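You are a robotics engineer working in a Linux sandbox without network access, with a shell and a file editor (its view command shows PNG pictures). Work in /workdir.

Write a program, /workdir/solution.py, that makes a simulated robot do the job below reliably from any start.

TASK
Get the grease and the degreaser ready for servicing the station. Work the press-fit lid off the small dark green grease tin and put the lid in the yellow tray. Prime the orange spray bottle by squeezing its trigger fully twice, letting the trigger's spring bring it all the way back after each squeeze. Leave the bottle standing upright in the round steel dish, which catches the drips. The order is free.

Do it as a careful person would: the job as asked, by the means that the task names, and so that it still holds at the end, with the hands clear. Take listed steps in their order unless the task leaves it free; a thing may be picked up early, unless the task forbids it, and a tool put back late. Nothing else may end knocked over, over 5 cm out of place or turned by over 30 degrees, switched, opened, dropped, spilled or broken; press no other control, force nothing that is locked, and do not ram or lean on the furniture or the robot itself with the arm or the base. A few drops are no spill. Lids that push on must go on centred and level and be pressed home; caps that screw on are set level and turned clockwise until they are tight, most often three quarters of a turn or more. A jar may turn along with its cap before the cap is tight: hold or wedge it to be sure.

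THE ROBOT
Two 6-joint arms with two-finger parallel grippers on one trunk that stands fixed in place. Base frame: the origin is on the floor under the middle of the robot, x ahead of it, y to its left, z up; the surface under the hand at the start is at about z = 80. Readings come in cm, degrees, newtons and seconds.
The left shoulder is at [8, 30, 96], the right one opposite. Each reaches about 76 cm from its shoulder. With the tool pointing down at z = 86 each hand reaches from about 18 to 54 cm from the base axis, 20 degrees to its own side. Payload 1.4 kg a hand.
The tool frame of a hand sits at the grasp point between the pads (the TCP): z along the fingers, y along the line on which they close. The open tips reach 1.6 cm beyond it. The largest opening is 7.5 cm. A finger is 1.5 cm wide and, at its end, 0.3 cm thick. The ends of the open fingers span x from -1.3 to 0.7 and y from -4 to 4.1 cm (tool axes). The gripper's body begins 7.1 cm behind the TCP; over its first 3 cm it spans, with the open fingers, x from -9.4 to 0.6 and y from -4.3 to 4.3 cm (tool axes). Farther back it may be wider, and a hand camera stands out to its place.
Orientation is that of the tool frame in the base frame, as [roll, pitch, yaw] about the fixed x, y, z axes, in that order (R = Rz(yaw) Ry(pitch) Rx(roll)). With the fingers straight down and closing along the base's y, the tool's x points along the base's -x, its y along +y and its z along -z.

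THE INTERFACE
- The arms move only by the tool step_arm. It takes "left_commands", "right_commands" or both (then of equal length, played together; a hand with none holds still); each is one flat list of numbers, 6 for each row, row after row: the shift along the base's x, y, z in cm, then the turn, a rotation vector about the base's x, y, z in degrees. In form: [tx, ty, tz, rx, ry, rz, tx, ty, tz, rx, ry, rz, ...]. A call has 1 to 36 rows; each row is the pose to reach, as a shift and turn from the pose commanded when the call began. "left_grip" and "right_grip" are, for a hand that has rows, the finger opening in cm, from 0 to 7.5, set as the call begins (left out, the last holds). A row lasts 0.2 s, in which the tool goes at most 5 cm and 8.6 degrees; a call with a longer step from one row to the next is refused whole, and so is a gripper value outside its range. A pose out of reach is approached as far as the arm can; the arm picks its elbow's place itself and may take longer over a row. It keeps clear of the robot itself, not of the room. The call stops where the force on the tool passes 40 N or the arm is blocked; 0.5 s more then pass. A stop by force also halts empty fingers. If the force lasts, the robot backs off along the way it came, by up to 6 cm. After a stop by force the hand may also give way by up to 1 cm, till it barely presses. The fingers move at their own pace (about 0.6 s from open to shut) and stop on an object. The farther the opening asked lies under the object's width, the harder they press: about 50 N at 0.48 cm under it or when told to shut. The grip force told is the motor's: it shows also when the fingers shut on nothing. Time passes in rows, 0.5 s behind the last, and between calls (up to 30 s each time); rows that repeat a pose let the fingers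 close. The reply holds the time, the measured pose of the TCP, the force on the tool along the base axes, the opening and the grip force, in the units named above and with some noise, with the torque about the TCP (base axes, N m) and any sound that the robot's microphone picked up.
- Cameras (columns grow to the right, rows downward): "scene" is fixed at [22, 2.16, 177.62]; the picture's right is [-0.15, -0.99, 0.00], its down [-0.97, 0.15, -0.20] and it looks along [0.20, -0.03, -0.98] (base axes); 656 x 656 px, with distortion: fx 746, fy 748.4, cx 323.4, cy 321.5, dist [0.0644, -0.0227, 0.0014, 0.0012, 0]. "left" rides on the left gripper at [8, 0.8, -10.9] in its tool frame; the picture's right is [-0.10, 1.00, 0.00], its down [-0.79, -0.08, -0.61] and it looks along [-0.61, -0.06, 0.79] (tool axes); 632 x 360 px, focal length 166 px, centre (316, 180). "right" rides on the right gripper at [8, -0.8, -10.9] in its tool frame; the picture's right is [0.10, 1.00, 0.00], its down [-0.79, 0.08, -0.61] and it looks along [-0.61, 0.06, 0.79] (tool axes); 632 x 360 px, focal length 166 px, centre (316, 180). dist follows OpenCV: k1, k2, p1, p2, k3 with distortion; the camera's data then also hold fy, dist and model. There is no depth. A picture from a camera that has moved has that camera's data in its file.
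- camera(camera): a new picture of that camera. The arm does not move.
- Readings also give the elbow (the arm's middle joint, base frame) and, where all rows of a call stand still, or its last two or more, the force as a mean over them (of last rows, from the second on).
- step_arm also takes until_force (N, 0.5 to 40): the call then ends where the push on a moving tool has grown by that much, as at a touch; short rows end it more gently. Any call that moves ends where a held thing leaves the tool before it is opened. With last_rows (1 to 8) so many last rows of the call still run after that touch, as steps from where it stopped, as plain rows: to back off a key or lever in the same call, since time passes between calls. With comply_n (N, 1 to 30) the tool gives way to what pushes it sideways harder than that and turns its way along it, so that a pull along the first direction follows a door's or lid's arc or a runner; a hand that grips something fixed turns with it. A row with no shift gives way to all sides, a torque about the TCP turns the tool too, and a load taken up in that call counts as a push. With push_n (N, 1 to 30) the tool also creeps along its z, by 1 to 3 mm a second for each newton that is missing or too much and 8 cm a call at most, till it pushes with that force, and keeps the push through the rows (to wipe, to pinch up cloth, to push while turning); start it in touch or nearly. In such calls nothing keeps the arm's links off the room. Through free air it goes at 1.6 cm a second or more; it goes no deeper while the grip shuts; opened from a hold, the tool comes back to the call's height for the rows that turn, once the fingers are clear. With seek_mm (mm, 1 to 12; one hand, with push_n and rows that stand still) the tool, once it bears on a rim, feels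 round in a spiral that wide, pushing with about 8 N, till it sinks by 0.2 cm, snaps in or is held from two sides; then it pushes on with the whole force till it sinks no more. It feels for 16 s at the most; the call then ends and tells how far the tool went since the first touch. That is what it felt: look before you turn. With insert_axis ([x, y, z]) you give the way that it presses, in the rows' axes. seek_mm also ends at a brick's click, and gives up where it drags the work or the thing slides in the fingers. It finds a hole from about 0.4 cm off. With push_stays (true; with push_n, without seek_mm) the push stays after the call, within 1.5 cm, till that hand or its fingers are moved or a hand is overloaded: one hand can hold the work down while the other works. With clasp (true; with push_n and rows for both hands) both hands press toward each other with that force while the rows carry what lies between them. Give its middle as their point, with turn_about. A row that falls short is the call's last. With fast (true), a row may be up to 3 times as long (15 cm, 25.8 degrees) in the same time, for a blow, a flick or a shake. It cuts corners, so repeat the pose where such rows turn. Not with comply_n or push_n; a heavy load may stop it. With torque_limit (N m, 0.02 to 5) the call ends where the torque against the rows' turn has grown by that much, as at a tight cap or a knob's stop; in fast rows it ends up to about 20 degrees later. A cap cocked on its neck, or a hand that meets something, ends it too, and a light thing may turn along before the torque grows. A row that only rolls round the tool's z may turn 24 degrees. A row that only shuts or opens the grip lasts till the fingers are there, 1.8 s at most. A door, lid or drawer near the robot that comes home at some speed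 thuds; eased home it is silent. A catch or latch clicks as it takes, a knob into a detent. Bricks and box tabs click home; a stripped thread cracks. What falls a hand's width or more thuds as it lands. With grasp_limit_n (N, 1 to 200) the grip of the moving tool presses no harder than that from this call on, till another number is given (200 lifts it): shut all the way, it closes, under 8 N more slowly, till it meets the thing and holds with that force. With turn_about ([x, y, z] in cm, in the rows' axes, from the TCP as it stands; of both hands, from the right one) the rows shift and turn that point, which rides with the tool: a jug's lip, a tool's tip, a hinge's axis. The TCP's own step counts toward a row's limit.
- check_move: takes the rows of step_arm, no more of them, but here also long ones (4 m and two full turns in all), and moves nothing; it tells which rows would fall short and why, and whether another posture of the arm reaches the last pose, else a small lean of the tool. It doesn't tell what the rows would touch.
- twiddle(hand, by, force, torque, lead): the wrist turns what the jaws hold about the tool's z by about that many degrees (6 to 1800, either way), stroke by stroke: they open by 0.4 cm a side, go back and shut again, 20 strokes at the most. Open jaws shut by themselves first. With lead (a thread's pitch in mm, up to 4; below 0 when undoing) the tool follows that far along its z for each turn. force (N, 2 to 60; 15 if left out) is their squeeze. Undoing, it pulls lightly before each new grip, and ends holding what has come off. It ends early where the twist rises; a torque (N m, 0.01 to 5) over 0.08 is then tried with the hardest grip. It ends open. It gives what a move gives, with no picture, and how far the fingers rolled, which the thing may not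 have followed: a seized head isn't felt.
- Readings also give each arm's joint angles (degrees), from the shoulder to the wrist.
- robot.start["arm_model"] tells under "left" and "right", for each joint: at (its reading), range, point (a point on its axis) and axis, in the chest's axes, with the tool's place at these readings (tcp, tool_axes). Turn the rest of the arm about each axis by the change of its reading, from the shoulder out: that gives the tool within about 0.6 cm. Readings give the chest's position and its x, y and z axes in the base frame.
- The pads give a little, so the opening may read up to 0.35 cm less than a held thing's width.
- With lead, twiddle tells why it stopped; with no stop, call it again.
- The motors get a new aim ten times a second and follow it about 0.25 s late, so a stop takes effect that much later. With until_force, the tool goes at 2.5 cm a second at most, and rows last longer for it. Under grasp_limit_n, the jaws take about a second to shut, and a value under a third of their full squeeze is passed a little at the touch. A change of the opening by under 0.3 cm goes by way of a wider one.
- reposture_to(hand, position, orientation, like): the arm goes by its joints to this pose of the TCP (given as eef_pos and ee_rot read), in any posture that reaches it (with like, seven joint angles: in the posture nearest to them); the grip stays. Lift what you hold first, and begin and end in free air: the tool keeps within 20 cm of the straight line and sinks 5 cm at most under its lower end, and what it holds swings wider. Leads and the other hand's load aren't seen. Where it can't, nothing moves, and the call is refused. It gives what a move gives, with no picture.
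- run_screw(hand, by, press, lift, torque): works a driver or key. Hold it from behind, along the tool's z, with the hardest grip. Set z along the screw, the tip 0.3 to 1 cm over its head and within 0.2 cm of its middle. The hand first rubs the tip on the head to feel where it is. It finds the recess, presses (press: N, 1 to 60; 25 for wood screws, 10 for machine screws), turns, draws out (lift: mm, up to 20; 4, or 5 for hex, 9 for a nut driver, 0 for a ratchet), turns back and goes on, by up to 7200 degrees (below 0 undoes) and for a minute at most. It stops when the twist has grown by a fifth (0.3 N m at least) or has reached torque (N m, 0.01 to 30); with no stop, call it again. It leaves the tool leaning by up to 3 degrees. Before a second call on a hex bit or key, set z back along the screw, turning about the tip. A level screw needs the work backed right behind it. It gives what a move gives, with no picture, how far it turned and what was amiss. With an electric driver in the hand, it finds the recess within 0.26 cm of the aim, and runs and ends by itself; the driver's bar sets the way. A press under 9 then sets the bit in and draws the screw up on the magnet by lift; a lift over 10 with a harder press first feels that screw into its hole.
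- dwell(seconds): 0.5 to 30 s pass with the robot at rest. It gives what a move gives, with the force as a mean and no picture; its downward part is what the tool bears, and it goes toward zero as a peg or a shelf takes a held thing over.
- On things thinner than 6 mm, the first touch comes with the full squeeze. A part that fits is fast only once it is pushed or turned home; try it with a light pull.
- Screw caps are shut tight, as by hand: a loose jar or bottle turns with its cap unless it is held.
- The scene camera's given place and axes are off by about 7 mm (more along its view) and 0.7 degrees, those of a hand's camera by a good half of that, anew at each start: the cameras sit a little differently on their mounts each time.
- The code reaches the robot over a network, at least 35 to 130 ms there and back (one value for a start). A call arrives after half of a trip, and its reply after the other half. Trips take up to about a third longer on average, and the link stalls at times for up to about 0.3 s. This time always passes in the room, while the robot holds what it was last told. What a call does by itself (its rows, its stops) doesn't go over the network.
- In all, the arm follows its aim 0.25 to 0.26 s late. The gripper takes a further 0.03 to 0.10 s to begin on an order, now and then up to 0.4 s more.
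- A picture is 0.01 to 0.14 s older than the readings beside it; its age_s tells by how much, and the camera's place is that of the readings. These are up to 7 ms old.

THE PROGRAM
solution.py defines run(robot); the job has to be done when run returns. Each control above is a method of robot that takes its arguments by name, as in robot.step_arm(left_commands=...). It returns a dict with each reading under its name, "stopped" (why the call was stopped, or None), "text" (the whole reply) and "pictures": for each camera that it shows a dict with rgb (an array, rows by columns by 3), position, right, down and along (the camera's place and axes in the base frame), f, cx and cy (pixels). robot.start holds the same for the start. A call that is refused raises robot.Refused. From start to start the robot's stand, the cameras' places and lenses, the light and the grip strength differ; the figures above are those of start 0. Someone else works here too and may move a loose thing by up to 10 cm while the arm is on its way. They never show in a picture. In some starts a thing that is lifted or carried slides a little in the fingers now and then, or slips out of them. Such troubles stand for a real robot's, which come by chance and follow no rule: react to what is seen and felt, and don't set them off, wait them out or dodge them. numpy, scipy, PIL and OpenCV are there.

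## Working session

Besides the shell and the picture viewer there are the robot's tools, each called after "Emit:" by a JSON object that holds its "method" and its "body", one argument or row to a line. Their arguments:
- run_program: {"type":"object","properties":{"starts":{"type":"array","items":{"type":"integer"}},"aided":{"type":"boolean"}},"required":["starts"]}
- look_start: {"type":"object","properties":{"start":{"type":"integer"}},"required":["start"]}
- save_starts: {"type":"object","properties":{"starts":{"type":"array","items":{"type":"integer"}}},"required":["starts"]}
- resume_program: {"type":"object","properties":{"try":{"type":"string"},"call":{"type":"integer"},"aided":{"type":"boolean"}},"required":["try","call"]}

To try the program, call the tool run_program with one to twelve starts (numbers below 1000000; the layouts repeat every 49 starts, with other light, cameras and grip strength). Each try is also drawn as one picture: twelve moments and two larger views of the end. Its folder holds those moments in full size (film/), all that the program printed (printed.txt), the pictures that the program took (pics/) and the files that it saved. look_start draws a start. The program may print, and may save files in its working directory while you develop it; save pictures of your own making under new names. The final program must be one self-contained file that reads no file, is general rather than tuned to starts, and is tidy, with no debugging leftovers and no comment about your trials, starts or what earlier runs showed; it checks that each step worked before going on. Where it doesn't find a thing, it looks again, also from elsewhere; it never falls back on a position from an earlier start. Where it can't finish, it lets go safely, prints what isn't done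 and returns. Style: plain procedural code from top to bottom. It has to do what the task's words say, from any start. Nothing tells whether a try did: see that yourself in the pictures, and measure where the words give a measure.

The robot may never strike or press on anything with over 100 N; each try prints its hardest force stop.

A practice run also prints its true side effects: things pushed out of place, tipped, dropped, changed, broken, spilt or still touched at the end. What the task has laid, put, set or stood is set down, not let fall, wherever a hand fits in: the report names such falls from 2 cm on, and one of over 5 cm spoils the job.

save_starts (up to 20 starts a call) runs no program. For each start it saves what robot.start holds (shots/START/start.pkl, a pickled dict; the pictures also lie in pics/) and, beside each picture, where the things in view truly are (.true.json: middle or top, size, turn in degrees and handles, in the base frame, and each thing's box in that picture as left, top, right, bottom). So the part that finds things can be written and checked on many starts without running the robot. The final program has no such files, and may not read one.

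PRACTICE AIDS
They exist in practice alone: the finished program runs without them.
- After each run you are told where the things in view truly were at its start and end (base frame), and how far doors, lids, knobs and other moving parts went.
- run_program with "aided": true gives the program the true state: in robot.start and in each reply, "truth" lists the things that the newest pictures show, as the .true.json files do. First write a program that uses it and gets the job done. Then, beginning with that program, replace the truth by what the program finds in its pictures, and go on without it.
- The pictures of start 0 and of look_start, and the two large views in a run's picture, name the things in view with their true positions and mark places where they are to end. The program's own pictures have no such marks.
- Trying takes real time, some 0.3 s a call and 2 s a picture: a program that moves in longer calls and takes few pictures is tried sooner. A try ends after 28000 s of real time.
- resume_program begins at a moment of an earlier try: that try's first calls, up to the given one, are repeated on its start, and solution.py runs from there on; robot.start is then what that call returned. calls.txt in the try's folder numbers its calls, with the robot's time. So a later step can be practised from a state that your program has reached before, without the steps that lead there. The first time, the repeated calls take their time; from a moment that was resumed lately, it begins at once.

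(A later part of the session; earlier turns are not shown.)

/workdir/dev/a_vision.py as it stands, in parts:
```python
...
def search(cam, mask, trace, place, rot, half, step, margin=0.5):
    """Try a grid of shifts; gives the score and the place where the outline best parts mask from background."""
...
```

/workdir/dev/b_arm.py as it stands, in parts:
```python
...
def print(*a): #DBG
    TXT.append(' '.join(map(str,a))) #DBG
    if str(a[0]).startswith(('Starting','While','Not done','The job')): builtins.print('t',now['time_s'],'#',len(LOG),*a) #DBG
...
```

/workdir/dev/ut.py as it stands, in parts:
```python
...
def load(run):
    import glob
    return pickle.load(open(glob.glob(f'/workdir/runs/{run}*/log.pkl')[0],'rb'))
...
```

```bash
cd /workdir; cat dev/a_vision.py; cat dev/crop.py; for r in runs/04[0-7]_*; do echo -n "$r: "; grep -h '^squeeze' $r/dbg.txt 2>/dev/null | sed -E 's/.* w ([0-9.]+) ([0-9.]+) .*\]  (.*)/\1 \3/' | tr '\n' ' '; echo; done | sed "s/\['heard: click'\]/c/g"
```

```text
"""Prime the spray bottle in the steel dish, and put the grease tin's lid in the yellow tray.

The scene camera finds things roughly. Each hand then closes in by its own camera, fitting a model of
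the thing to the picture. Lengths are in cm and angles in degrees; a pose is a place and a 3 x 3 turn.
"""
import re

import cv2
import numpy as np
from scipy.optimize import least_squares
from scipy.spatial.transform import Rotation

BENCH = 80.0
UP = np.array([0.0, 0.0, 1.0])


# Shapes

def turn(vector):
    return Rotation.from_rotvec(np.asarray(vector, float), degrees=True).as_matrix()


def ring(z, radius, other=None, squareness=2.0):
    angle = np.linspace(0, 2 * np.pi, 32, endpoint=False)
    c, s = np.cos(angle), np.sin(angle)
    size = (np.abs(c) ** squareness + np.abs(s) ** squareness) ** (-1 / squareness)
    return np.c_[radius * c * size, (other or radius) * s * size, np.full(32, z)]


def solid(*rings):
    return np.vstack([ring(*sizes) for sizes in rings])


def slab(profile, half_width):
    return np.array([[x, y, z] for x, z in profile for y in (-half_width, half_width)], float)


def grid(half, step):
    axes = [np.arange(-int(size / step), int(size / step) + 1) * step for size in half]
    return np.stack(np.meshgrid(*axes, indexing="ij"), -1).reshape(-1, len(half))


# Each model is a list of convex parts, with its origin under its middle. The bottle sprays along its x.
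BOTTLE = [solid((0.1, 3.8, 2.25, 2.55), (0.6, 4.11, 2.6, 2.55), (7.8, 4.11, 2.6, 2.55),
                (8.65, 3.88, 2.35, 2.55), (14.0, 1.31)),
          solid((13.8, 1.31), (16.6, 1.31)),
          solid((16.4, 1.6), (18.25, 1.6)),
          solid((18.0, 0.95), (20.0, 0.95)),
          slab([(4.4, 20.77), (5.75, 20.77), (5.75, 22.16), (4.4, 22.16)], 0.75),
          slab([(3.2, 20.3), (3.9, 20.3), (4.65, 17.45), (3.95, 17.45)], 0.55),
          slab([(4.65, 17.45), (3.95, 17.45), (3.73, 15.55), (4.33, 15.55)], 0.55)]
WHITE_HEAD = [slab([(-1.5, 19.8), (1.3, 19.8), (4.4, 20.5), (4.4, 22.5), (-1.5, 22.5)], 1.2),
              slab([(-1.5, 19.8), (-1.5, 22.5), (-2.8, 22), (-3.9, 19.2), (-3.2, 18.9)], 1.2)]
LID_SEAT = 4.3
LID = [solid((0, 2.35), (0.9, 2.35))]
OPEN_TIN = [solid((0, 2.25), (5, 2.25))]
TIN = OPEN_TIN + [LID[0] + LID_SEAT * UP]
TRAY = [slab([(-5.6, 0), (5.6, 0), (5.6, 1.2), (-5.6, 1.2)], 5.6)]
GREASE = [solid((4.3, 2.05), (4.5, 2.05))]
TRAY_FLOOR, TRAY_WALL, DISH_FLOOR = 0.35, 5.5, 1.4

# Round things as two circles, each with its height and radius.
DISH_RINGS = (4.2, 7.4), (0.2, 6.2)
LID_RINGS = (0.9, 2.3), (0.3, 2.3)


# Pictures

def project(cam, points):
    rel = np.asarray(points, float) - cam["position"]
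    depth = np.maximum(rel @ cam["along"], 0.5)
    x, y = rel @ cam["right"] / depth, rel @ cam["down"] / depth
    if "dist" in cam:
        k1, k2, p1, p2, k3 = cam["dist"]
        r2 = np.minimum(x * x + y * y, 1.0)
        gain = 1 + r2 * (k1 + r2 * (k2 + r2 * k3))
        x, y = (x * gain + 2 * p1 * x * y + p2 * (r2 + 2 * x * x),
                y * gain + 2 * p2 * x * y + p1 * (r2 + 2 * y * y))
    return np.stack([x * cam["f"] + cam["cx"] - 0.5, y * cam.get("fy", cam["f"]) + cam["cy"] - 0.5], -1)


def on_level(cam, pixel, z):
    """The point at height z that a pixel shows."""
    point = np.array([45.0, 0.0, z])
    for _ in range(8):
        at = project(cam, point + np.array([[0, 0, 0], [1, 0, 0], [0, 1, 0]]))
        point[:2] += np.clip(np.linalg.lstsq((at[1:] - at[0]).T, pixel - at[0], rcond=None)[0], -25, 25)
    return point


def sample(image, pixels):
    return cv2.remap(image, pixels[..., 0].astype("f4"), pixels[..., 1].astype("f4"), cv2.INTER_LINEAR)


def blur(image, sigma):
    return cv2.GaussianBlur(image.astype("f4"), (0, 0), sigma)


def colour_mask(cam, name):
    rgb = blur(cam["rgb"], 0.7)
    grey = rgb[::4, ::4].reshape(-1, 3)
    grey = grey[(grey.min(1) > 0.7 * grey.max(1)) & (grey.max(1) < 245) & (grey.max(1) > 40)]
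    rgb /= np.median(grey / grey.mean(1, keepdims=True), axis=0)
    hue, saturation, value = cv2.split(cv2.cvtColor(rgb / 255, cv2.COLOR_RGB2HSV))
    if name == "orange":
        return (hue > 10) & (hue < (44 if "dist" in cam else 41)) & (saturation > 0.4) & (value > 0.2)
    if name == "tan":
        return (hue > 30) & (hue < 62) & (saturation > 0.1) & (saturation < 0.5) & (value > 0.35)
    if name == "yellow":
        return (hue > 41) & (hue < 65) & (saturation > 0.4) & (value > 0.2)
    if name == "blue":
        return (hue > 190) & (hue < 250) & (saturation > 0.3) & (value > 0.3)
    return (hue > 80) & (hue < 165) & (saturation * value > 0.018) & (saturation > 0.06)


def fine_detail(cam):
    """The picture's lightness without soft shadows."""
    grey = np.log(cam["rgb"].mean(2) + 20)
    return blur(grey - blur(grey, 3), 0.6)


def edge_field(image):
    """The direction across the edges as the cosine and sine of twice its angle, faded where they are weak."""
    gx, gy = cv2.Sobel(image, -1, 1, 0) / 8, cv2.Sobel(image, -1, 0, 1) / 8
    xx, yy, xy = (blur(product, 0.8) for product in (gx * gx, gy * gy, gx * gy))
    return np.dstack([xx - yy, 2 * xy]) / (xx + yy + 0.02 ** 2)[..., None]


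def mask_edges(cam, mask, pixels, normals, reach):
    """Distance along each normal to the nearest place where the mask ends (NaN where it does not)."""
    steps = np.arange(-reach - 2, reach + 2.01, 0.5)
    inside = sample(mask.astype("f4"), pixels[:, None] + steps[:, None] * normals[:, None]) > 0.5
    ends = inside[:, 3:-5] & inside[:, 1:-7] & ~inside[:, 4:-4] & ~inside[:, 7:-1]
    middles = steps[3:-5] + 0.25
    fine = middles[np.argmin(np.where(ends, np.abs(middles), 99), 1), None] + np.arange(-2.25, 2.3, 0.5)
    colours = sample(cam["rgb"].astype("f4"), pixels[:, None] + fine[..., None] * normals[:, None])
    change = np.linalg.norm(np.diff(colours, axis=1), axis=2) ** 2 + 1e-6
    return np.where(ends.any(1), (change * (fine[:, 1:] - 0.25)).sum(1) / change.sum(1), np.nan)


def dark_edges(light, pixels, normals, reach):
    """Distance along each normal to a sharp edge nearby, by preference from dark to light (NaN if none)."""
    steps = np.arange(-reach - 1, reach + 1.01, 0.5)
    track, beside = pixels[:, None] + steps[:, None] * normals[:, None], normals[:, None, ::-1] * [1, -1]
    colours = sum(sample(light, track + offset * beside) for offset in (-1.5, 0, 1.5)) / 3
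    rise = colours[:, 2:] - colours[:, :-2]
    change = np.linalg.norm(rise, axis=2) * np.where(rise.sum(2) > 0, 1, 0.3)
    before, at, after, steps = change[:, :-2], change[:, 1:-1], change[:, 2:], steps[2:-2]
    worth = ((at >= before) & (at > after) & (at > 0.05)) * np.sqrt(at) * np.exp(-(steps / reach) ** 2)
    best = np.arange(len(pixels)), worth.argmax(1)
    fine = 0.25 * (after - before)[best] / np.maximum((2 * at - before - after)[best], 1e-6)
    return np.where(worth[best] > 0, steps[best[1]] + fine, np.nan)


def hull_of(cam, points):
    return cv2.convexHull(project(cam, points).astype("f4"))[:, 0]


def depth_inside(hull, pixels):
    """How far each pixel lies inside a convex outline (below zero outside)."""
    edge = np.roll(hull, -1, 0) - hull
    inward = np.c_[-edge[:, 1], edge[:, 0]] / (np.linalg.norm(edge, axis=1, keepdims=True) + 1e-9)
    return ((pixels[:, None] - hull) * inward).sum(2).min(1)


def outline(cam, parts, place, rot, covers=()):
    """Model points on the outline of the parts that no cover hides, their pixels and outward normals."""
    hulls = [hull_of(cam, part @ rot.T + place) for part in parts]
    covers = [hull_of(cam, cover) for cover in covers]
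    height, width = cam["rgb"].shape[:2]
    found = []
    for k, part in enumerate(parts):
        pixels = project(cam, part @ rot.T + place)
        order = cv2.convexHull(pixels.astype("f4"), returnPoints=False)[:, 0]
        after = np.roll(order, -1)
        edge = pixels[after] - pixels[order]
        length = np.linalg.norm(edge, axis=1) + 1e-9
        way = np.r_[0, np.cumsum(length)]
        marks = np.linspace(0, way[-1], int(np.clip(way[-1] / 2, 8, 2000)), endpoint=False)
        side = np.searchsorted(way, marks, "right") - 1
        share = ((marks - way[side]) / length[side])[:, None]
        points = part[order[side]] * (1 - share) + part[after[side]] * share
        normals = np.c_[edge[side, 1], -edge[side, 0]] / length[side, None]
        rows = np.c_[points, project(cam, points @ rot.T + place), normals]
        rows = rows[(rows[:, 3:5] > 3).all(1) & (rows[:, 3:5] < [width - 4, height - 4]).all(1)]
        rows = rows[::1 + len(rows) // 130]
        for hull in hulls[:k] + hulls[k + 1:]:
            rows = rows[depth_inside(hull, rows[:, 3:5] + 0.7 * rows[:, 5:]) < 0]
        for hull in covers:
            rows = rows[depth_inside(hull, rows[:, 3:5]) < -2]
        found.append(rows)
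    found = np.vstack(found)
    return found[:, :3], found[:, 3:5], found[:, 5:]


def can_outline(cam, parts, place, rot, covers):
    """The outline of a cylinder, and the near rim of the end that is in view."""
    points, pixels, normals = outline(cam, parts, place, rot, covers)
    eye = (cam["position"] - place) @ rot[:, 2]
    hull = hull_of(cam, np.vstack(parts) @ rot.T + place)
    for end, outward in ((parts[0][:32], -1), (parts[-1][-32:], 1)):
        if outward * (eye - end[0, 2]) > 0:
            rim, at, out = outline(cam, [end], place, rot, covers)
            near = depth_inside(hull, at) > 1.5
            points, pixels, normals = np.r_[points, rim[near]], np.r_[pixels, at[near]], np.r_[normals, -out[near]]
    return points, pixels, normals


def spread_along(cam, trace, place, rot):
    """Points spread along a traced outline in the base frame, their normals, and the pixels to a cm there."""
    points, _, normals = trace(place, rot)
    if len(points) == 0:
        points, normals = np.zeros((1, 3)), np.zeros((1, 2))
    pick = np.linspace(0, len(points) - 1, 90).astype(int)
    points = points[pick] @ rot.T + place
    return points, normals[pick], cam["f"] / max((points.mean(0) - cam["position"]) @ cam["along"], 5)


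def search(cam, mask, trace, place, rot, half, step, margin=0.5):
    """Try a grid of shifts; gives the score and the place where the outline best parts mask from background."""
    points, normals, scale = spread_along(cam, trace, place, rot)
    out = margin * normals @ np.array([cam["right"], cam["down"]])
    soft, shifts = blur(mask, 0.35 * step * scale), grid(half, step)[:, None]
    drop = sample(soft, project(cam, points - out + shifts)) - sample(soft, project(cam, points + out + shifts))
    return drop.mean(1).max(), place + shifts[drop.mean(1).argmax(), 0]


def fit_outline(cam, trace, measure, place, rot, middle, lean, reaches, first_turn):
    """Shift a model and turn it about its middle till it lies on the edges; gives the share that fits and its pose."""
    def moved(change):
        turned = turn(change[3:]) @ rot
        return place + change[:3] + middle * (rot - turned)[:, 2], turned

    def misfit(change, points, normals, edges, soft):
        at, turned = moved(change)
        gaps = ((project(cam, points @ turned.T + at) - edges) * normals).sum(1)
        return np.r_[soft * np.sign(gaps) * np.sqrt(np.log1p((gaps / soft) ** 2)),
                     change[:3] / 2, 1.5 * change[3:] / lean]

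    change = np.r_[0, 0, 0, first_turn].astype(float)
    for reach in reaches:
        points, pixels, normals = trace(*moved(change))
        offsets = measure(pixels, normals, reach) if len(points) else np.zeros(0)
        hit = np.isfinite(offsets)
        if hit.sum() < 12:
            return 0.0, place, rot
        edges = pixels + normals * offsets[:, None]
        result = least_squares(misfit, change, x_scale=[1, 1, 1, 5, 5, 5], max_nfev=15,
                               args=(points[hit], normals[hit], edges[hit], reach / 4))
        change = result.x
    return np.exp(-(result.fun[:-6] / 0.7) ** 2).sum() / len(hit), *moved(change)


def best_within(fits, place, half):
    """The best of the fits that have not strayed far from the searched box."""
    near = [fit for fit in fits if (np.abs(fit[1] - place) < np.add(half, 1.5)).all()]
    return max(near, key=lambda fit: fit[0], default=(0.0, *fits[0][1:]))


def fit_coloured(cam, colour, parts, place, rot, half, covers, own=(), yaws=(0,)):
    """Fit a model to a patch of colour near its expected pose; own parts of another colour hide it.

    The model keeps its turn about the vertical unless there are several yaws to start from.
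    """
    mask = colour_mask(cam, colour)

    def trace(at, turned):
        return outline(cam, parts, at, turned, covers + [part @ turned.T + at for part in own])

    def measure(pixels, normals, reach):
        return mask_edges(cam, mask, pixels, normals, reach)

    _, rough = search(cam, mask, trace, place, rot, half, 0.5)
    middle, lean, fits = np.vstack(parts)[:, 2].mean(), np.array([5, 5, 5 if len(yaws) > 1 else 0.05]), []
    for yaw in yaws:
        fit = 0.0, rough, rot @ turn(yaw * UP)
        for _ in range(3):
            fit = fit_outline(cam, trace, measure, *fit[1:], middle, lean, (12, 8, 5, 3, 2), np.zeros(3))
        fits.append(fit)
    return best_within(fits, place, half)


def fit_can(cam, parts, place, rot, half, lean, covers, own=()):
    """Fit the tin or its lid by edges, because the glossy faces lose their colour when seen at a slant."""
    light = np.log(blur(cam["rgb"], 0.6) + 20)
    likeness = 0.5 * colour_mask(cam, "green") - light[..., 1] / 0.7
    field = edge_field(fine_detail(cam))

    def trace(at, turned):
        return can_outline(cam, parts, at, turned, covers + [part @ turned.T + at for part in own])

    def measure(pixels, normals, reach):
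        return dark_edges(light, pixels, normals, reach)

    def likely_places(near, size, step, count):
        points, normals, scale = spread_along(cam, trace, near, rot)
        shifts = grid([size] * 3, step)
        at, out = project(cam, points + shifts[:, None]), 0.6 * step * scale * normals
        doubled = np.c_[normals[:, 0] ** 2 - normals[:, 1] ** 2, 2 * normals.prod(1)]
        soft = blur(likeness, 0.3 * step * scale)
        score = ((sample(blur(field, 0.3 * step * scale), at) * doubled).sum(2)
                 + 0.5 * np.clip(sample(soft, at - out) - sample(soft, at + out), -0.3, 1)).mean(1)
        for _ in range(count):
            yield near + shifts[score.argmax()]
            score[np.abs(at - at[score.argmax()]).mean((1, 2)) < 0.4 * scale] = -9

    fits = [fit_outline(cam, trace, measure, fine, rot, parts[0][:, 2].mean(), lean, (5, 3, 2, 2), way * cam["right"])
            for rough in likely_places(place, half, 0.5, 3) for fine in likely_places(rough, 0.75, 0.25, 1)
            for way in (0, -1.4 * lean, 1.4 * lean)]
    return best_within(fits, place, half)


def best_match(cam, mask, parts, place, yaws, half, own=(), lowest=0):
    """The (score, place, yaw) at which the outline of an upright model, above its lowest part, fits a mask best."""
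    def trace(at, turned):
        points, pixels, normals = outline(cam, parts, at, turned, [part @ turned.T + at for part in own])
        high = points[:, 2] >= lowest
        found = [(points[high], pixels[high], normals[high])]
        if own:
            points, pixels, normals = outline(cam, own, at, turned)
            across = np.max([depth_inside(hull_of(cam, part @ turned.T + at), pixels + 2 * normals)
                             for part in parts], axis=0) > 2
            found.append((points[across], pixels[across], -normals[across]))
        return [np.vstack(arrays) for arrays in zip(*found)]

    for step, margin in ((0.5, 0.5), (0.2, 0.3 if own else 0.5)):
        matches = [search(cam, mask, trace, place, turn(yaw * UP), (half, half, 0), step, margin) + (yaw,)
                   for yaw in yaws]
        score, place, yaw = max(matches, key=lambda match: match[0])
        half, yaws = 0.8, yaw + np.arange(-10, 11, 2) if len(yaws) > 1 else yaws
    return score, place, yaw


def find_coloured(cam, colour, parts, yaws=(0,), own=(), lowest=0, floor=0):
    """All patches of a colour that look like the model standing on the bench or a floor above it, as (score, place, yaw)."""
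    mask = cv2.morphologyEx(colour_mask(cam, colour).astype("u1"), cv2.MORPH_CLOSE, np.ones((5, 5), "u1"))
    finds = []
    _, _, stats, middles = cv2.connectedComponentsWithStats(mask)
    for area, middle in zip(stats[1:, 4], middles[1:]):
        place = on_level(cam, middle, BENCH + floor + parts[0][:, 2].mean() + lowest / 2)
        place[2] = BENCH + floor
        size = cv2.contourArea(hull_of(cam, parts[0] + place))
        if 0.3 * size < area < 2.5 * size and 25 < place[0] < 75 and abs(place[1]) < 48:
            finds.append(best_match(cam, mask, parts, place, yaws, 4, own, lowest))
    return finds


def find_round(cam, circles, near, within, hidden=False):
    """The place on the bench where these circles run best along the picture's edges, as (score, place, yaw)."""
    x, y = np.meshgrid(20 + np.arange(256) / 4, -56 + np.arange(448) / 4, indexing="ij")
    down, across = np.mgrid[-34:35, -34:35] / 4
    radius, angle = np.hypot(down, across), 2 * np.arctan2(down, across)
    fine, score = fine_detail(cam), 0
    clear = cv2.erode(np.ones_like(fine) - hidden, np.ones((7, 7), "u1"))
    for height, size in circles:
        pixels = project(cam, np.dstack([x, y, np.full_like(x, BENCH + height)]))
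        field = edge_field(sample(fine, pixels)) * sample(clear, pixels)[..., None]
        band = np.exp(-((radius - size) / 0.2) ** 2)
        for part, wave in zip(cv2.split(field), (np.cos(angle), np.sin(angle))):
            score += cv2.filter2D(part, -1, band * wave / band.sum()) / 2
    score *= np.hypot(x - near[0], y - near[1]) < within
    best = np.unravel_index(score.argmax(), score.shape)
    return score[best], np.array([x[best], y[best], BENCH]), 0.0
import sys,pickle,numpy as np,cv2,glob
exec(open('a_vision.py').read())
out=[]
for a in sys.argv[1:]:
    run,idx=a.split(':'); L=pickle.load(open(glob.glob(f'/workdir/runs/{run}/log.pkl')[0],'rb'))
    name,cam,st,rgb=L[int(idx)]
    if name=='scene':
        c=project(cam,np.array([52,13,80.])).astype(int); im=rgb[max(c[1]-100,0):c[1]+100,max(c[0]-158,0):c[0]+158]
        im=cv2.resize(im,(632,400),interpolation=cv2.INTER_CUBIC)
    else: im=np.vstack([rgb,np.zeros((40,632,3),'u1')])
    im=np.ascontiguousarray(im); cv2.putText(im,a,(5,392),0,0.6,(255,0,0),2); out.append(im)
if len(out)%2: out.append(out[0]*0)
cv2.imwrite('/workdir/z.png',np.vstack([np.hstack(out[i:i+2]) for i in range(0,len(out),2)])[...,::-1])
runs/040_start100: 4.91 c 4.89 c 
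runs/040_start101: 4.95 c 4.81 c 
runs/040_start102: 4.95 c 4.92 c 
runs/040_start103: 4.91 c 4.69 c 
runs/040_start104: 4.87 c 4.86 c 
runs/040_start105: 4.79 c 4.79 c 
runs/040_start106: 
runs/040_start107: 4.94 c 4.85 c 
runs/041_start106: 4.95 c 5.13 c 
runs/041_start23: 4.6 c 4.4 c 
runs/042_start106: 4.73 c 4.73 c 
runs/042_start107: 4.3 c 4.31 c 
runs/042_start11: 4.57 c 4.71 c 
runs/042_start22: 4.67 c 4.61 c 
runs/042_start26: 4.68 c 4.67 c 
runs/042_start28: 4.25 c 2.93  4.26 c 
runs/043_start108: 4.6 c 4.85 c 
runs/043_start109: 4.59 c 4.65 c 
runs/043_start110: 4.87 c 4.7 c 
runs/043_start111: 4.81 c 4.69 c 
runs/043_start112: 4.81 c 4.7 c 
runs/043_start113: 4.75 c 4.66 c 
runs/043_start114: 4.77 c 4.87 c 
runs/043_start115: 4.83 c 5.15 c 
runs/043_start116: 4.8 ['heard: click', 'stops so far: 4'] 4.98 ['heard: click', 'stops so far: 4'] 
runs/043_start117: 4.62 c 4.92 c 
runs/044_start116: 4.87 c 4.94 c 
runs/044_start118: 4.59 c 4.96 c 
runs/044_start119: 4.56 c 4.45 c 
runs/044_start120: 4.23 c 4.18 c 
runs/044_start121: 4.7 c 4.59 c 
runs/044_start122: 4.56 c 4.81 c 
runs/044_start123: 4.21 c 4.61 c 
runs/044_start124: 5.02 c 4.71 c 
runs/044_start125: 4.66 c 4.64 c 
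runs/044_start126: 4.64 c 4.99 c 
runs/045_start0: 
runs/045_start1: 
runs/045_start2: 
runs/045_start3: 
runs/045_start5: 
runs/045_start6: 
runs/046_start0: 
runs/046_start3: 
runs/046_start5: 
runs/046_start6: 
runs/046_start7: 
runs/046_start8: 
runs/047_start11: 4.49 c 4.9 c 
runs/047_start127: 4.29 c 4.34 c 
runs/047_start128: 4.57 c 4.6 c 
runs/047_start129: 4.79 c 4.55 c 
runs/047_start130: 4.5 c 4.53 c 
runs/047_start131: 4.54 c 4.52 c 
runs/047_start4: 4.45 c 4.29 c 
runs/047_start9: 4.58 c 4.76 c 
```

```bash
cd /workdir/dev; grep -nE '^see#(2[0-9]|3[0-9]) |^squeeze|^note|^find#(1[5-9]|2[0-9]|3[0-9])' ../runs/047_start131/dbg.txt | cut -c1-200; python - <<'E'
import pickle
L=pickle.load(open('/workdir/runs/047_start131/log.pkl','rb'))
for i,l in enumerate(L[18:42],18): print(i,l[0],l[2]['time_s'],l[2]['right_gripper_width'])
E
python crop.py 047_start131:22 047_start131:24 047_start131:25 047_start131:35 047_start131:36 047_start131:37; cat ../runs/047_start131/printed.txt | cut -c1-300
```

```text
55:find#16 dish 0.57 [ 51.5 -22.5  80. ] 0.0 
56:find#17 bottle 0.88 [ 51.11 -23.73  81.4 ] 88 
57:find#18 dish 0.57 [ 51.5 -22.5  80. ] 0.0 
58:find#19 bottle 0.88 [ 51.13 -23.73  81.4 ] 88 
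60:find#20 bottle 0.89 [ 51.04 -23.64  81.4 ] 88 
61:see#21 t 69.0 r bottle [ 53.37 -22.58  79.01] [2.17 0.61] 88 | 0.81 d 1.0 tip [ 0.92 10.97 15.59] w 7.5  
67:see#22 t 75.8 r bottle [ 53.22 -22.66  79.26] [3.29 0.42] 88 | 0.74 d 0.3 tip [ 1.66  3.23 14.08] w 7.5  
71:see#23 t 79.3 r bottle [ 53.06 -22.66  79.39] [3.8  0.38] 88 | 0.71 d 0.2 tip [ 1.65  1.51 14.84] w 7.5  
73:see#24 t 80.8 r bottle [ 53.04 -22.63  79.43] [3.84 0.28] 88 | 0.65 d 0.1 tip [ 1.58  0.28 14.95] w 7.5  
75:see#25 t 82.3 r bottle [ 53.1  -22.6   79.51] [3.41 0.3 ] 88 | 0.55 d 0.1 tip [ 1.73 -0.94 14.76] w 7.5  
77:note       r t 86.9 p [53.55, -21.31, 93.95] F [1.2, -0.4, -0.8] w 2.82 27.9 q [16, 20, 139, -65, 108, 0] stopped in row 8 (right hand): the held thing left the tool; the commanded pose is now the 
92:find#27 dish 0.59 [ 51.  -22.5  80. ] 0.0 
93:find#28 bottle 0.89 [ 51.51 -22.64  81.4 ] 83 
95:find#29 bottle 0.86 [ 51.6 -22.7  81.4] 85 
96:see#30 t 100.9 r bottle [ 53.56 -21.64  79.18] [3.92 0.96] 85 | 0.84 d 0.2 tip [ 1.3  10.92 14.7 ] w 7.49  
101:see#31 t 108.0 r bottle [ 53.22 -21.58  79.45] [4.98 0.45] 85 | 0.81 d 0.4 tip [ 1.83  3.07 14.24] w 7.49  
104:see#32 t 110.5 r bottle [ 53.19 -21.61  79.5 ] [4.71 0.27] 85 | 0.77 d 0.1 tip [ 1.69  1.45 14.94] w 7.49  
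107:see#33 t 113.0 r bottle [ 53.09 -21.45  79.61] [5.23 0.22] 85 | 0.69 d 0.2 tip [ 1.5   0.22 14.74] w 7.49  
110:see#34 t 115.4 r bottle [ 53.06 -21.57  79.63] [5.29 0.28] 85 | 0.59 d 0.1 tip [ 1.82 -0.83 14.78] w 7.49  
112:note       r t 119.2 p [54.04, -20.33, 94.23] F [0.2, 0.4, 0.2] w 4.54 27.6 q [19, 20, 136, -60, 115, 1]  ['heard: click']
114:squeeze    r t 119.2 p [54.04, -20.33, 94.23] F [0.2, 0.4, 0.2] w 4.54 27.6 q [19, 20, 136, -60, 115, 1]  ['heard: click']
115:see#35 t 119.2 r bottle [ 53.3  -21.17  79.71] [5.96 0.08] 85 | 0.74 d 0.5 tip [ 0.74 -0.75 14.54] w 4.54  
120:see#36 t 125.2 r bottle [ 53.16 -21.05  79.64] [4.99 0.12] 85 | 0.62 d 0.6 tip [ 1.24 -0.96 14.52] w 7.5  
122:see#37 t 126.8 r bottle [ 53.04 -21.08  79.69] [5.6  0.12] 85 | 0.58 d 0.1 tip [ 1.72 -1.02 14.94] w 7.5  
124:note       r t 130.6 p [54.08, -19.81, 94.24] F [0.4, 0.6, 0.7] w 4.52 27.1 q [20, 20, 135, -59, 116, 0]  ['heard: click']
126:squeeze    r t 130.6 p [54.08, -19.81, 94.24] F [0.4, 0.6, 0.7] w 4.52 27.1 q [20, 20, 135, -59, 116, 0]  ['heard: click']
127:see#38 t 130.6 r bottle [ 53.66 -20.52  79.67] [ 4.15 -0.11] 85 | 0.72 d 0.8 tip [ 0.66 -0.89 14.52] w 4.52  
132:see#39 t 135.7 r bottle [ 53.24 -20.45  79.74] [5.69 0.11] 85 | 0.67 d 0.7 tip [ 1.28 -0.73 14.52] w 7.51  
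198:note       r t 205.2 p [50.84, 10.31, 86.03] F [-3.2, -3.0, -0.9] w 4.35 56.5 q [40, 44, 93, -18, 79, -17]  ['heard: pop']
18 scene 62.6 4.19
19 scene 62.6 4.19
20 scene 69.0 7.5
21 right 69.0 7.5
22 right 75.8 7.5
23 right 79.3 7.5
24 right 80.8 7.5
25 right 82.3 7.5
26 scene 86.9 2.82
27 scene 96.4 3.61
28 scene 96.4 3.61
29 scene 100.9 7.49
30 right 100.9 7.49
31 right 108.0 7.49
32 right 110.5 7.49
33 right 113.0 7.49
34 right 115.4 7.49
35 right 119.2 4.54
36 right 125.2 7.5
37 right 126.8 7.5
38 right 130.6 4.52
39 right 135.7 7.51
40 right 137.3 7.51
41 scene 146.5 7.51
t 86.9 # 26 Starting a step anew: stopped in row 8 (right hand): the held thing left the tool; the commanded pose is now the measured one
t 275.6 # 81 The job is done.
```

View /workdir/z.png

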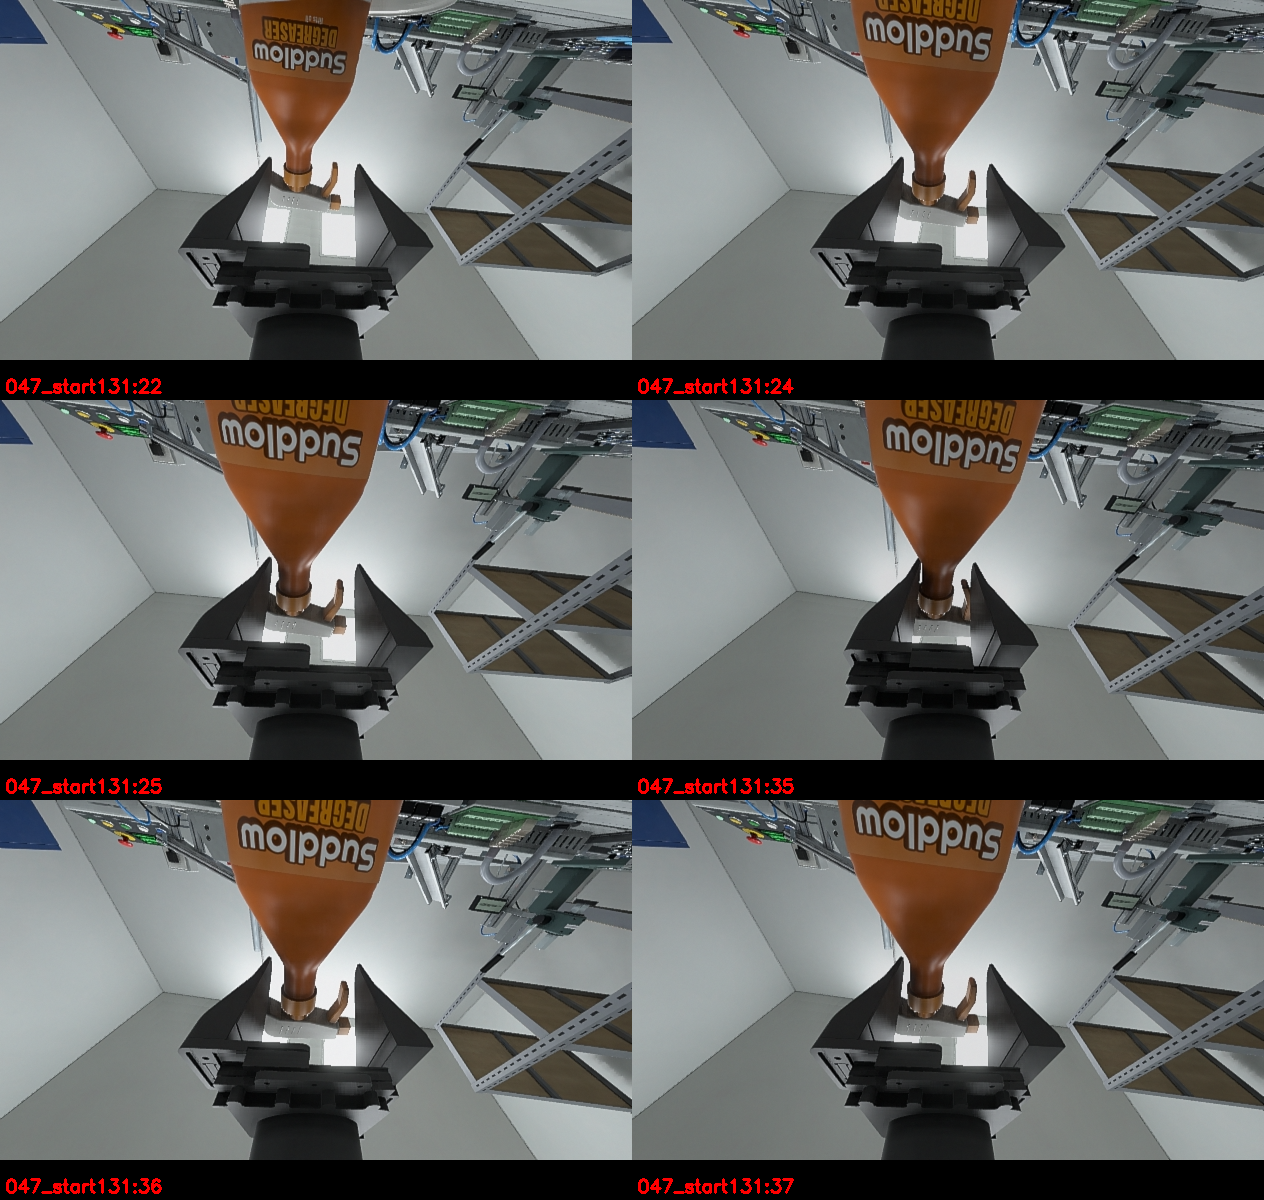

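```bash
cd /workdir/dev; grep -n '^TRIGGER\|^COLLAR' c_main_0*.py sol_04*.py; cat t_sq.py; cat bottle_only.sh; python - <<'E'
import glob,re
for r in sorted(glob.glob('/workdir/runs/04[0-7]_*')):
    try: L=open(r+'/dbg.txt').read().split('\n')
    except: continue
    last=None
    for i,l in enumerate(L):
        if l.startswith('see#') and ' r bottle' in l: last=l
        if l.startswith('squeeze') or (l.startswith('note') and 'left the tool' in l and 'click' in l):
            w=re.search(r' w ([0-9.]+)',l)[1]
            z=re.search(r'p \[([^\]]*)\]',l)[1].split(',')[2]
            nxt=[m for m in L[i:i+3] if m.startswith('see#')]
            tip=lambda s: re.search(r'tip (\[[^\]]*\])',s)[1]
            lean=re.search(r'bottle \[[^\]]*\] (\[[^\]]*\]) (-?\d+)',last)
            print(r[-12:],w,'before',tip(last),'lean',lean[1],lean[2],'after',tip(nxt[0]) if nxt else '')
E
```

```text
c_main_018.py:114:COLLAR = 0.0, 15.5, 1.15
c_main_018.py:115:TRIGGER = 1.5, 15.1, 0.85
c_main_020.py:118:COLLAR = 0.1, 15.35, 1.0
c_main_020.py:119:TRIGGER = 1.65, 15.1, 0.85
c_main_024.py:116:COLLAR = 0.1, 15.35, 1.0
c_main_024.py:117:TRIGGER = 1.65, 15.1, 0.85
c_main_037.py:116:COLLAR = 0.1, 15.35, 1.0
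c_main_037.py:117:TRIGGER = 1.65, 15.1, 0.85
c_main_040.py:117:COLLAR = 0.1, 15.15, 0.95, 6
c_main_040.py:118:TRIGGER = 1.65, 15.1, 0.85, 0
c_main_043.py:117:COLLAR = 0.1, 14.65, 0.95, 6
c_main_043.py:118:TRIGGER = 1.65, 14.85, 0.85, 0
c_main_044.py:117:COLLAR = 0.1, 14.65, 0.95, 6
c_main_044.py:118:TRIGGER = 1.65, 14.85, 0.85, 0
sol_043.py:657:COLLAR = 0.1, 14.65, 0.95, 6
sol_043.py:658:TRIGGER = 1.65, 14.85, 0.85, 0
sol_044.py:663:COLLAR = 0.1, 14.65, 0.95, 6
sol_044.py:664:TRIGGER = 1.65, 14.85, 0.85, 0
sol_047.py:683:COLLAR = 0.1, 14.65, 0.95, 6
sol_047.py:684:TRIGGER = 1.65, 14.85, 0.85, 0
import sys,glob,re
for d in sorted(sum([glob.glob(f'../runs/{n}_start*') for n in sys.argv[1:]],[])):
    try: L=open(d+'/dbg.txt').read().split('\n')
    except: continue
    f=lambda l:' '.join(re.search(r'tip \[(.*?)\]',l)[1].split())+' ('+' '.join((re.findall(r'\], (-?\d+)\.0, (\d+)\]',l) or [''])[0])+')'
    out=[]
    for i,l in enumerate(L):
        if l.startswith('squeeze'):
            out.append(f([x for x in L[:i] if x.startswith('see')][-1])+' w'+re.search(r' w ([\d.]+)',l)[1]+('c' if 'click' in l else '-'))
    e=[l for l in L if l.startswith('find') and ' bottle' in l][-1]
    print(d[8:],' | '.join(out),'end',e[e.rfind('[['):])
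cat a_vision.py b_arm.py c_main.py > ../solution.py
cat >> ../solution.py <<F
STEPS=STEPS[:2]
$1
F
040_start100 4.91 before [ 1.47 -0.87 15.19] lean [-1.27 -0.05] 103 after [ 0.81 -0.59 15.01]
040_start100 4.89 before [ 1.47 -0.96 15.08] lean [-1.38 -0.1 ] 103 after [ 0.77 -0.82 14.97]
040_start101 4.95 before [ 1.56 -0.82 15.25] lean [-1.08  3.54] 106 after [ 0.76 -0.81 14.93]
040_start101 4.81 before [ 1.61 -0.95 14.96] lean [-1.67  3.45] 106 after [ 0.66 -0.66 14.73]
040_start102 4.95 before [ 1.81 -0.72 15.16] lean [6.88 2.25] 98 after [ 0.85 -0.69 15.02]
040_start102 4.92 before [ 1.22 -0.99 14.82] lean [6.14 2.47] 100 after [ 0.8  -0.9  14.73]
040_start103 4.91 before [ 1.76 -0.77 15.08] lean [ 3.93 -0.53] 94 after [ 0.85 -0.81 15.01]
040_start103 4.69 before [ 1.72 -0.88 14.93] lean [ 3.83 -0.62] 93 after [ 0.81 -0.84 14.71]
040_start104 4.87 before [ 1.95 -0.7  14.9 ] lean [ 2.39 -1.03] 98 after [ 0.87 -0.88 14.85]
040_start104 4.86 before [ 1.78 -1.09 14.85] lean [ 1.9  -1.05] 102 after [ 0.79 -0.91 14.67]
040_start105 4.79 before [ 1.47 -0.89 15.01] lean [2.58 0.79] 89 after [ 0.76 -0.71 14.96]
040_start105 4.79 before [ 1.57 -0.91 14.99] lean [2.83 0.86] 90 after [ 0.78 -0.73 14.91]
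040_start107 4.94 before [ 1.6  -0.8  15.17] lean [ 2.24 -8.31] 90 after [ 0.83 -0.7  15.06]
040_start107 4.85 before [ 1.68 -0.73 15.1 ] lean [ 2.66 -8.33] 90 after [ 0.91 -0.58 15.01]
041_start106 4.95 before [ 1.68 -0.61 15.08] lean [4.57 1.18] 115 after [ 0.91 -0.56 15.  ]
041_start106 5.13 before [ 1.11 -1.05 14.84] lean [4.96 2.18] 124 after [ 0.79 -1.09 14.81]
/041_start23 4.6 before [ 1.4  -1.04 15.11] lean [3.61 0.51] 99 after [ 0.79 -0.67 14.77]
/041_start23 4.4 before [ 1.54 -0.73 14.76] lean [3.96 0.38] 96 after [ 0.8  -0.49 14.6 ]
042_start106 4.73 before [ 1.7  -0.8  14.42] lean [3.55 0.54] 111 after [ 0.88 -0.9  14.35]
042_start106 4.73 before [ 1.49 -1.19 14.25] lean [3.18 0.5 ] 113 after [ 0.74 -1.19 14.18]
042_start107 4.3 before [ 1.52 -0.83 14.51] lean [ 3.72 -7.85] 99 after [ 0.71 -0.57 14.33]
042_start107 4.31 before [ 1.56 -0.81 14.34] lean [ 2.81 -8.16] 95 after [ 0.7  -0.66 14.24]
/042_start11 4.57 before [ 1.67 -0.96 14.5 ] lean [-0.56 -0.03] 108 after [ 0.76 -0.87 14.39]
/042_start11 4.71 before [ 1.51 -1.21 14.41] lean [-1.29 -0.41] 108 after [ 0.82 -0.95 14.34]
/042_start22 4.67 before [ 1.64 -0.8  14.58] lean [3.25 2.37] 98 after [ 0.81 -0.67 14.67]
/042_start22 4.61 before [ 1.71 -0.53 14.72] lean [2.88 2.22] 93 after [ 0.8  -0.52 14.67]
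/042_start26 4.68 before [ 1.69 -1.   14.77] lean [2.87 6.08] 105 after [ 0.76 -0.55 14.49]
/042_start26 4.67 before [ 1.63 -0.77 14.52] lean [3.58 6.06] 105 after [ 0.79 -0.46 14.42]
/042_start28 4.25 before [ 1.66 -0.46 14.55] lean [5.19 1.85] 86 after [ 0.74 -0.61 14.14]
/042_start28 2.93 before [ 1.93 -0.6  14.06] lean [3.78 1.83] 88 after [ 0.11 -0.86 14.1 ]
/042_start28 4.26 before [ 1.74 -0.46 14.55] lean [4.61 1.87] 81 after [ 0.75 -0.53 14.3 ]
043_start108 4.6 before [ 1.61 -0.91 14.92] lean [7.02 2.35] 108 after [ 0.77 -0.56 14.49]
043_start108 4.85 before [ 1.6  -0.86 14.76] lean [7.92 2.17] 109 after [ 0.69 -0.7  14.71]
043_start109 4.59 before [ 1.49 -0.88 14.71] lean [-0.74 -0.96] 96 after [ 0.78 -0.69 14.65]
043_start109 4.65 before [ 1.58 -0.81 14.85] lean [-0.59 -1.05] 96 after [ 0.79 -0.61 14.77]
043_start110 4.87 before [ 1.77 -0.87 14.94] lean [ 0.07 -0.16] 103 after [ 0.83 -0.79 14.82]
043_start110 4.7 before [ 1.59 -0.69 14.78] lean [-0.11 -0.43] 101 after [ 0.81 -0.53 14.68]
043_start111 4.81 before [ 1.84 -0.86 15.03] lean [ 2.47 -2.39] 97 after [ 0.88 -0.92 14.95]
043_start111 4.69 before [ 1.89 -1.09 14.64] lean [ 2.75 -2.57] 98 after [ 0.8  -1.06 14.52]
043_start112 4.81 before [ 1.45 -0.97 14.98] lean [ 4.48 -1.25] 114 after [ 0.63 -0.46 14.6 ]
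043_start112 4.7 before [ 1.5  -0.52 14.73] lean [ 4.41 -1.6 ] 110 after [ 0.79 -0.18 14.56]
043_start113 4.75 before [ 1.68 -0.8  14.76] lean [ 4.05 -2.37] 100 after [ 0.85 -0.68 14.67]
043_start113 4.66 before [ 1.49 -0.88 14.7 ] lean [ 3.33 -2.25] 99 after [ 0.81 -0.7  14.56]
043_start114 4.77 before [ 1.61 -0.53 14.92] lean [0.61 0.89] 89 after [ 0.77 -0.7  14.85]
043_start114 4.87 before [ 1.82 -0.45 14.92] lean [1.22 0.57] 90 after [ 0.83 -0.78 14.88]
043_start115 4.83 before [ 1.47 -0.89 14.86] lean [5.26 2.32] 111 after [ 0.71 -0.72 14.6 ]
043_start115 5.15 before [ 0.98 -1.31 14.67] lean [4.56 2.5 ] 115 after [ 0.95 -1.17 14.61]
043_start116 4.8 before [ 1.56 -0.95 15.  ] lean [-2.23 -1.22] 116 after [ 0.71 -0.77 14.82]
043_start116 4.98 before [ 1.74 -1.16 14.84] lean [-2.72 -1.78] 115 after [ 0.82 -1.   14.79]
043_start117 4.62 before [ 1.51 -0.91 14.55] lean [3.47 3.03] 116 after [ 0.73 -0.69 14.52]
043_start117 4.92 before [ 1.78 -0.8  15.1 ] lean [3.38 2.88] 114 after [ 0.86 -0.74 15.  ]
044_start116 4.87 before [ 1.71 -0.92 14.82] lean [-3.26 -4.25] 92 after [ 0.7  -0.89 14.79]
044_start116 4.94 before [ 1.74 -0.98 15.16] lean [-3.24 -4.33] 92 after [ 0.71 -0.93 14.98]
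044_start118 4.59 before [ 1.67 -0.93 14.72] lean [ 3.31 -1.49] 90 after [ 0.63 -0.58 14.55]
044_start118 4.96 before [ 1.6  -0.6  14.96] lean [ 4.04 -1.43] 90 after [ 0.86 -0.52 15.11]
044_start119 4.56 before [ 1.73 -0.84 14.78] lean [6.27 3.58] 94 after [ 0.69 -0.82 14.59]
044_start119 4.45 before [ 1.68 -0.88 14.58] lean [6.32 3.53] 94 after [ 0.77 -0.85 14.4 ]
044_start120 4.23 before [ 1.73 -0.85 14.95] lean [1.99 2.72] 92 after [ 0.7  -0.5  14.41]
044_start120 4.18 before [ 1.63 -0.73 14.55] lean [1.78 2.78] 92 after [ 0.66 -0.54 14.32]
044_start121 4.7 before [ 1.54 -0.84 15.  ] lean [4.65 0.37] 94 after [ 0.51 -0.54 14.35]
044_start121 4.59 before [ 1.72 -0.78 14.67] lean [4.97 0.23] 94 after [ 0.53 -0.52 14.35]
044_start122 4.56 before [ 1.71 -0.87 14.91] lean [ 4.22 -0.41] 90 after [ 0.76 -0.51 14.73]
044_start122 4.81 before [ 1.55 -0.69 15.11] lean [ 4.28 -0.4 ] 90 after [ 0.8  -0.56 15.09]
044_start123 4.21 before [ 1.63 -0.8  14.83] lean [3.16 0.79] 92 after [ 0.69 -0.41 14.28]
044_start123 4.61 before [ 1.71 -0.81 14.83] lean [3.63 0.89] 92 after [ 0.7  -0.55 14.7 ]
044_start124 5.02 before [ 1.9  -1.01 14.92] lean [1.16 6.03] 92 after [ 0.78 -0.91 14.79]
044_start124 4.71 before [ 1.49 -0.98 14.86] lean [1.62 6.01] 92 after [ 0.48 -0.89 14.67]
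044_start125 4.66 before [ 1.63 -0.66 14.83] lean [ 2.06 -0.58] 94 after [ 0.78 -0.71 14.84]
044_start125 4.64 before [ 1.43 -0.76 14.72] lean [ 1.95 -0.55] 94 after [ 0.76 -0.74 14.67]
044_start126 4.64 before [ 1.6  -0.88 14.73] lean [3.85 2.55] 92 after [ 0.77 -0.72 14.75]
044_start126 4.99 before [ 1.72 -0.77 15.07] lean [4.3  2.71] 92 after [ 0.83 -0.76 15.21]
/047_start11 4.49 before [ 1.69 -0.87 14.8 ] lean [-0.75 -0.92] 98 after [ 0.5  -0.46 14.34]
/047_start11 4.9 before [ 1.69 -0.48 15.01] lean [ 0.65 -0.92] 98 after [ 0.82 -0.46 14.99]
047_start127 4.29 before [ 1.73 -0.82 14.71] lean [-2.85 -0.13] 90 after [ 0.73 -0.47 14.54]
047_start127 4.34 before [ 1.71 -0.58 14.72] lean [-3.   -0.16] 90 after [ 0.75 -0.37 14.68]
047_start128 4.57 before [ 1.57 -0.83 14.76] lean [ 0.8  -3.52] 94 after [ 0.59 -0.65 14.52]
047_start128 4.6 before [ 1.65 -0.7  14.51] lean [ 0.79 -3.6 ] 94 after [ 0.73 -0.57 14.64]
047_start129 4.79 before [ 1.56 -0.89 15.14] lean [ 0.4  -3.17] 94 after [ 0.67 -0.71 14.95]
047_start129 4.55 before [ 1.76 -0.7  14.89] lean [ 0.34 -3.21] 94 after [ 0.74 -0.48 14.71]
047_start130 4.5 before [ 1.79 -0.74 14.88] lean [-0.59  0.79] 92 after [ 0.64 -0.49 14.56]
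047_start130 4.53 before [ 1.72 -0.51 14.59] lean [0.35 0.82] 92 after [ 0.69 -0.54 14.53]
047_start131 2.82 before [ 1.73 -0.94 14.76] lean [3.41 0.3 ] 88 after 
047_start131 4.54 before [ 1.82 -0.83 14.78] lean [5.29 0.28] 85 after [ 0.74 -0.75 14.54]
047_start131 4.52 before [ 1.72 -1.02 14.94] lean [5.6  0.12] 85 after [ 0.66 -0.89 14.52]
s/047_start4 4.45 before [ 1.62 -0.79 14.86] lean [2.85 2.37] 90 after [ 0.74 -0.47 14.64]
s/047_start4 4.29 before [ 1.52 -0.61 14.62] lean [3.51 2.3 ] 90 after [ 0.78 -0.34 14.47]
s/047_start9 4.58 before [ 1.65 -0.75 14.79] lean [ 3.17 -8.01] 97 after [ 0.62 -0.54 14.58]
s/047_start9 4.76 before [ 1.61 -0.68 14.85] lean [ 3.35 -8.01] 97 after [ 0.68 -0.67 14.83]
```

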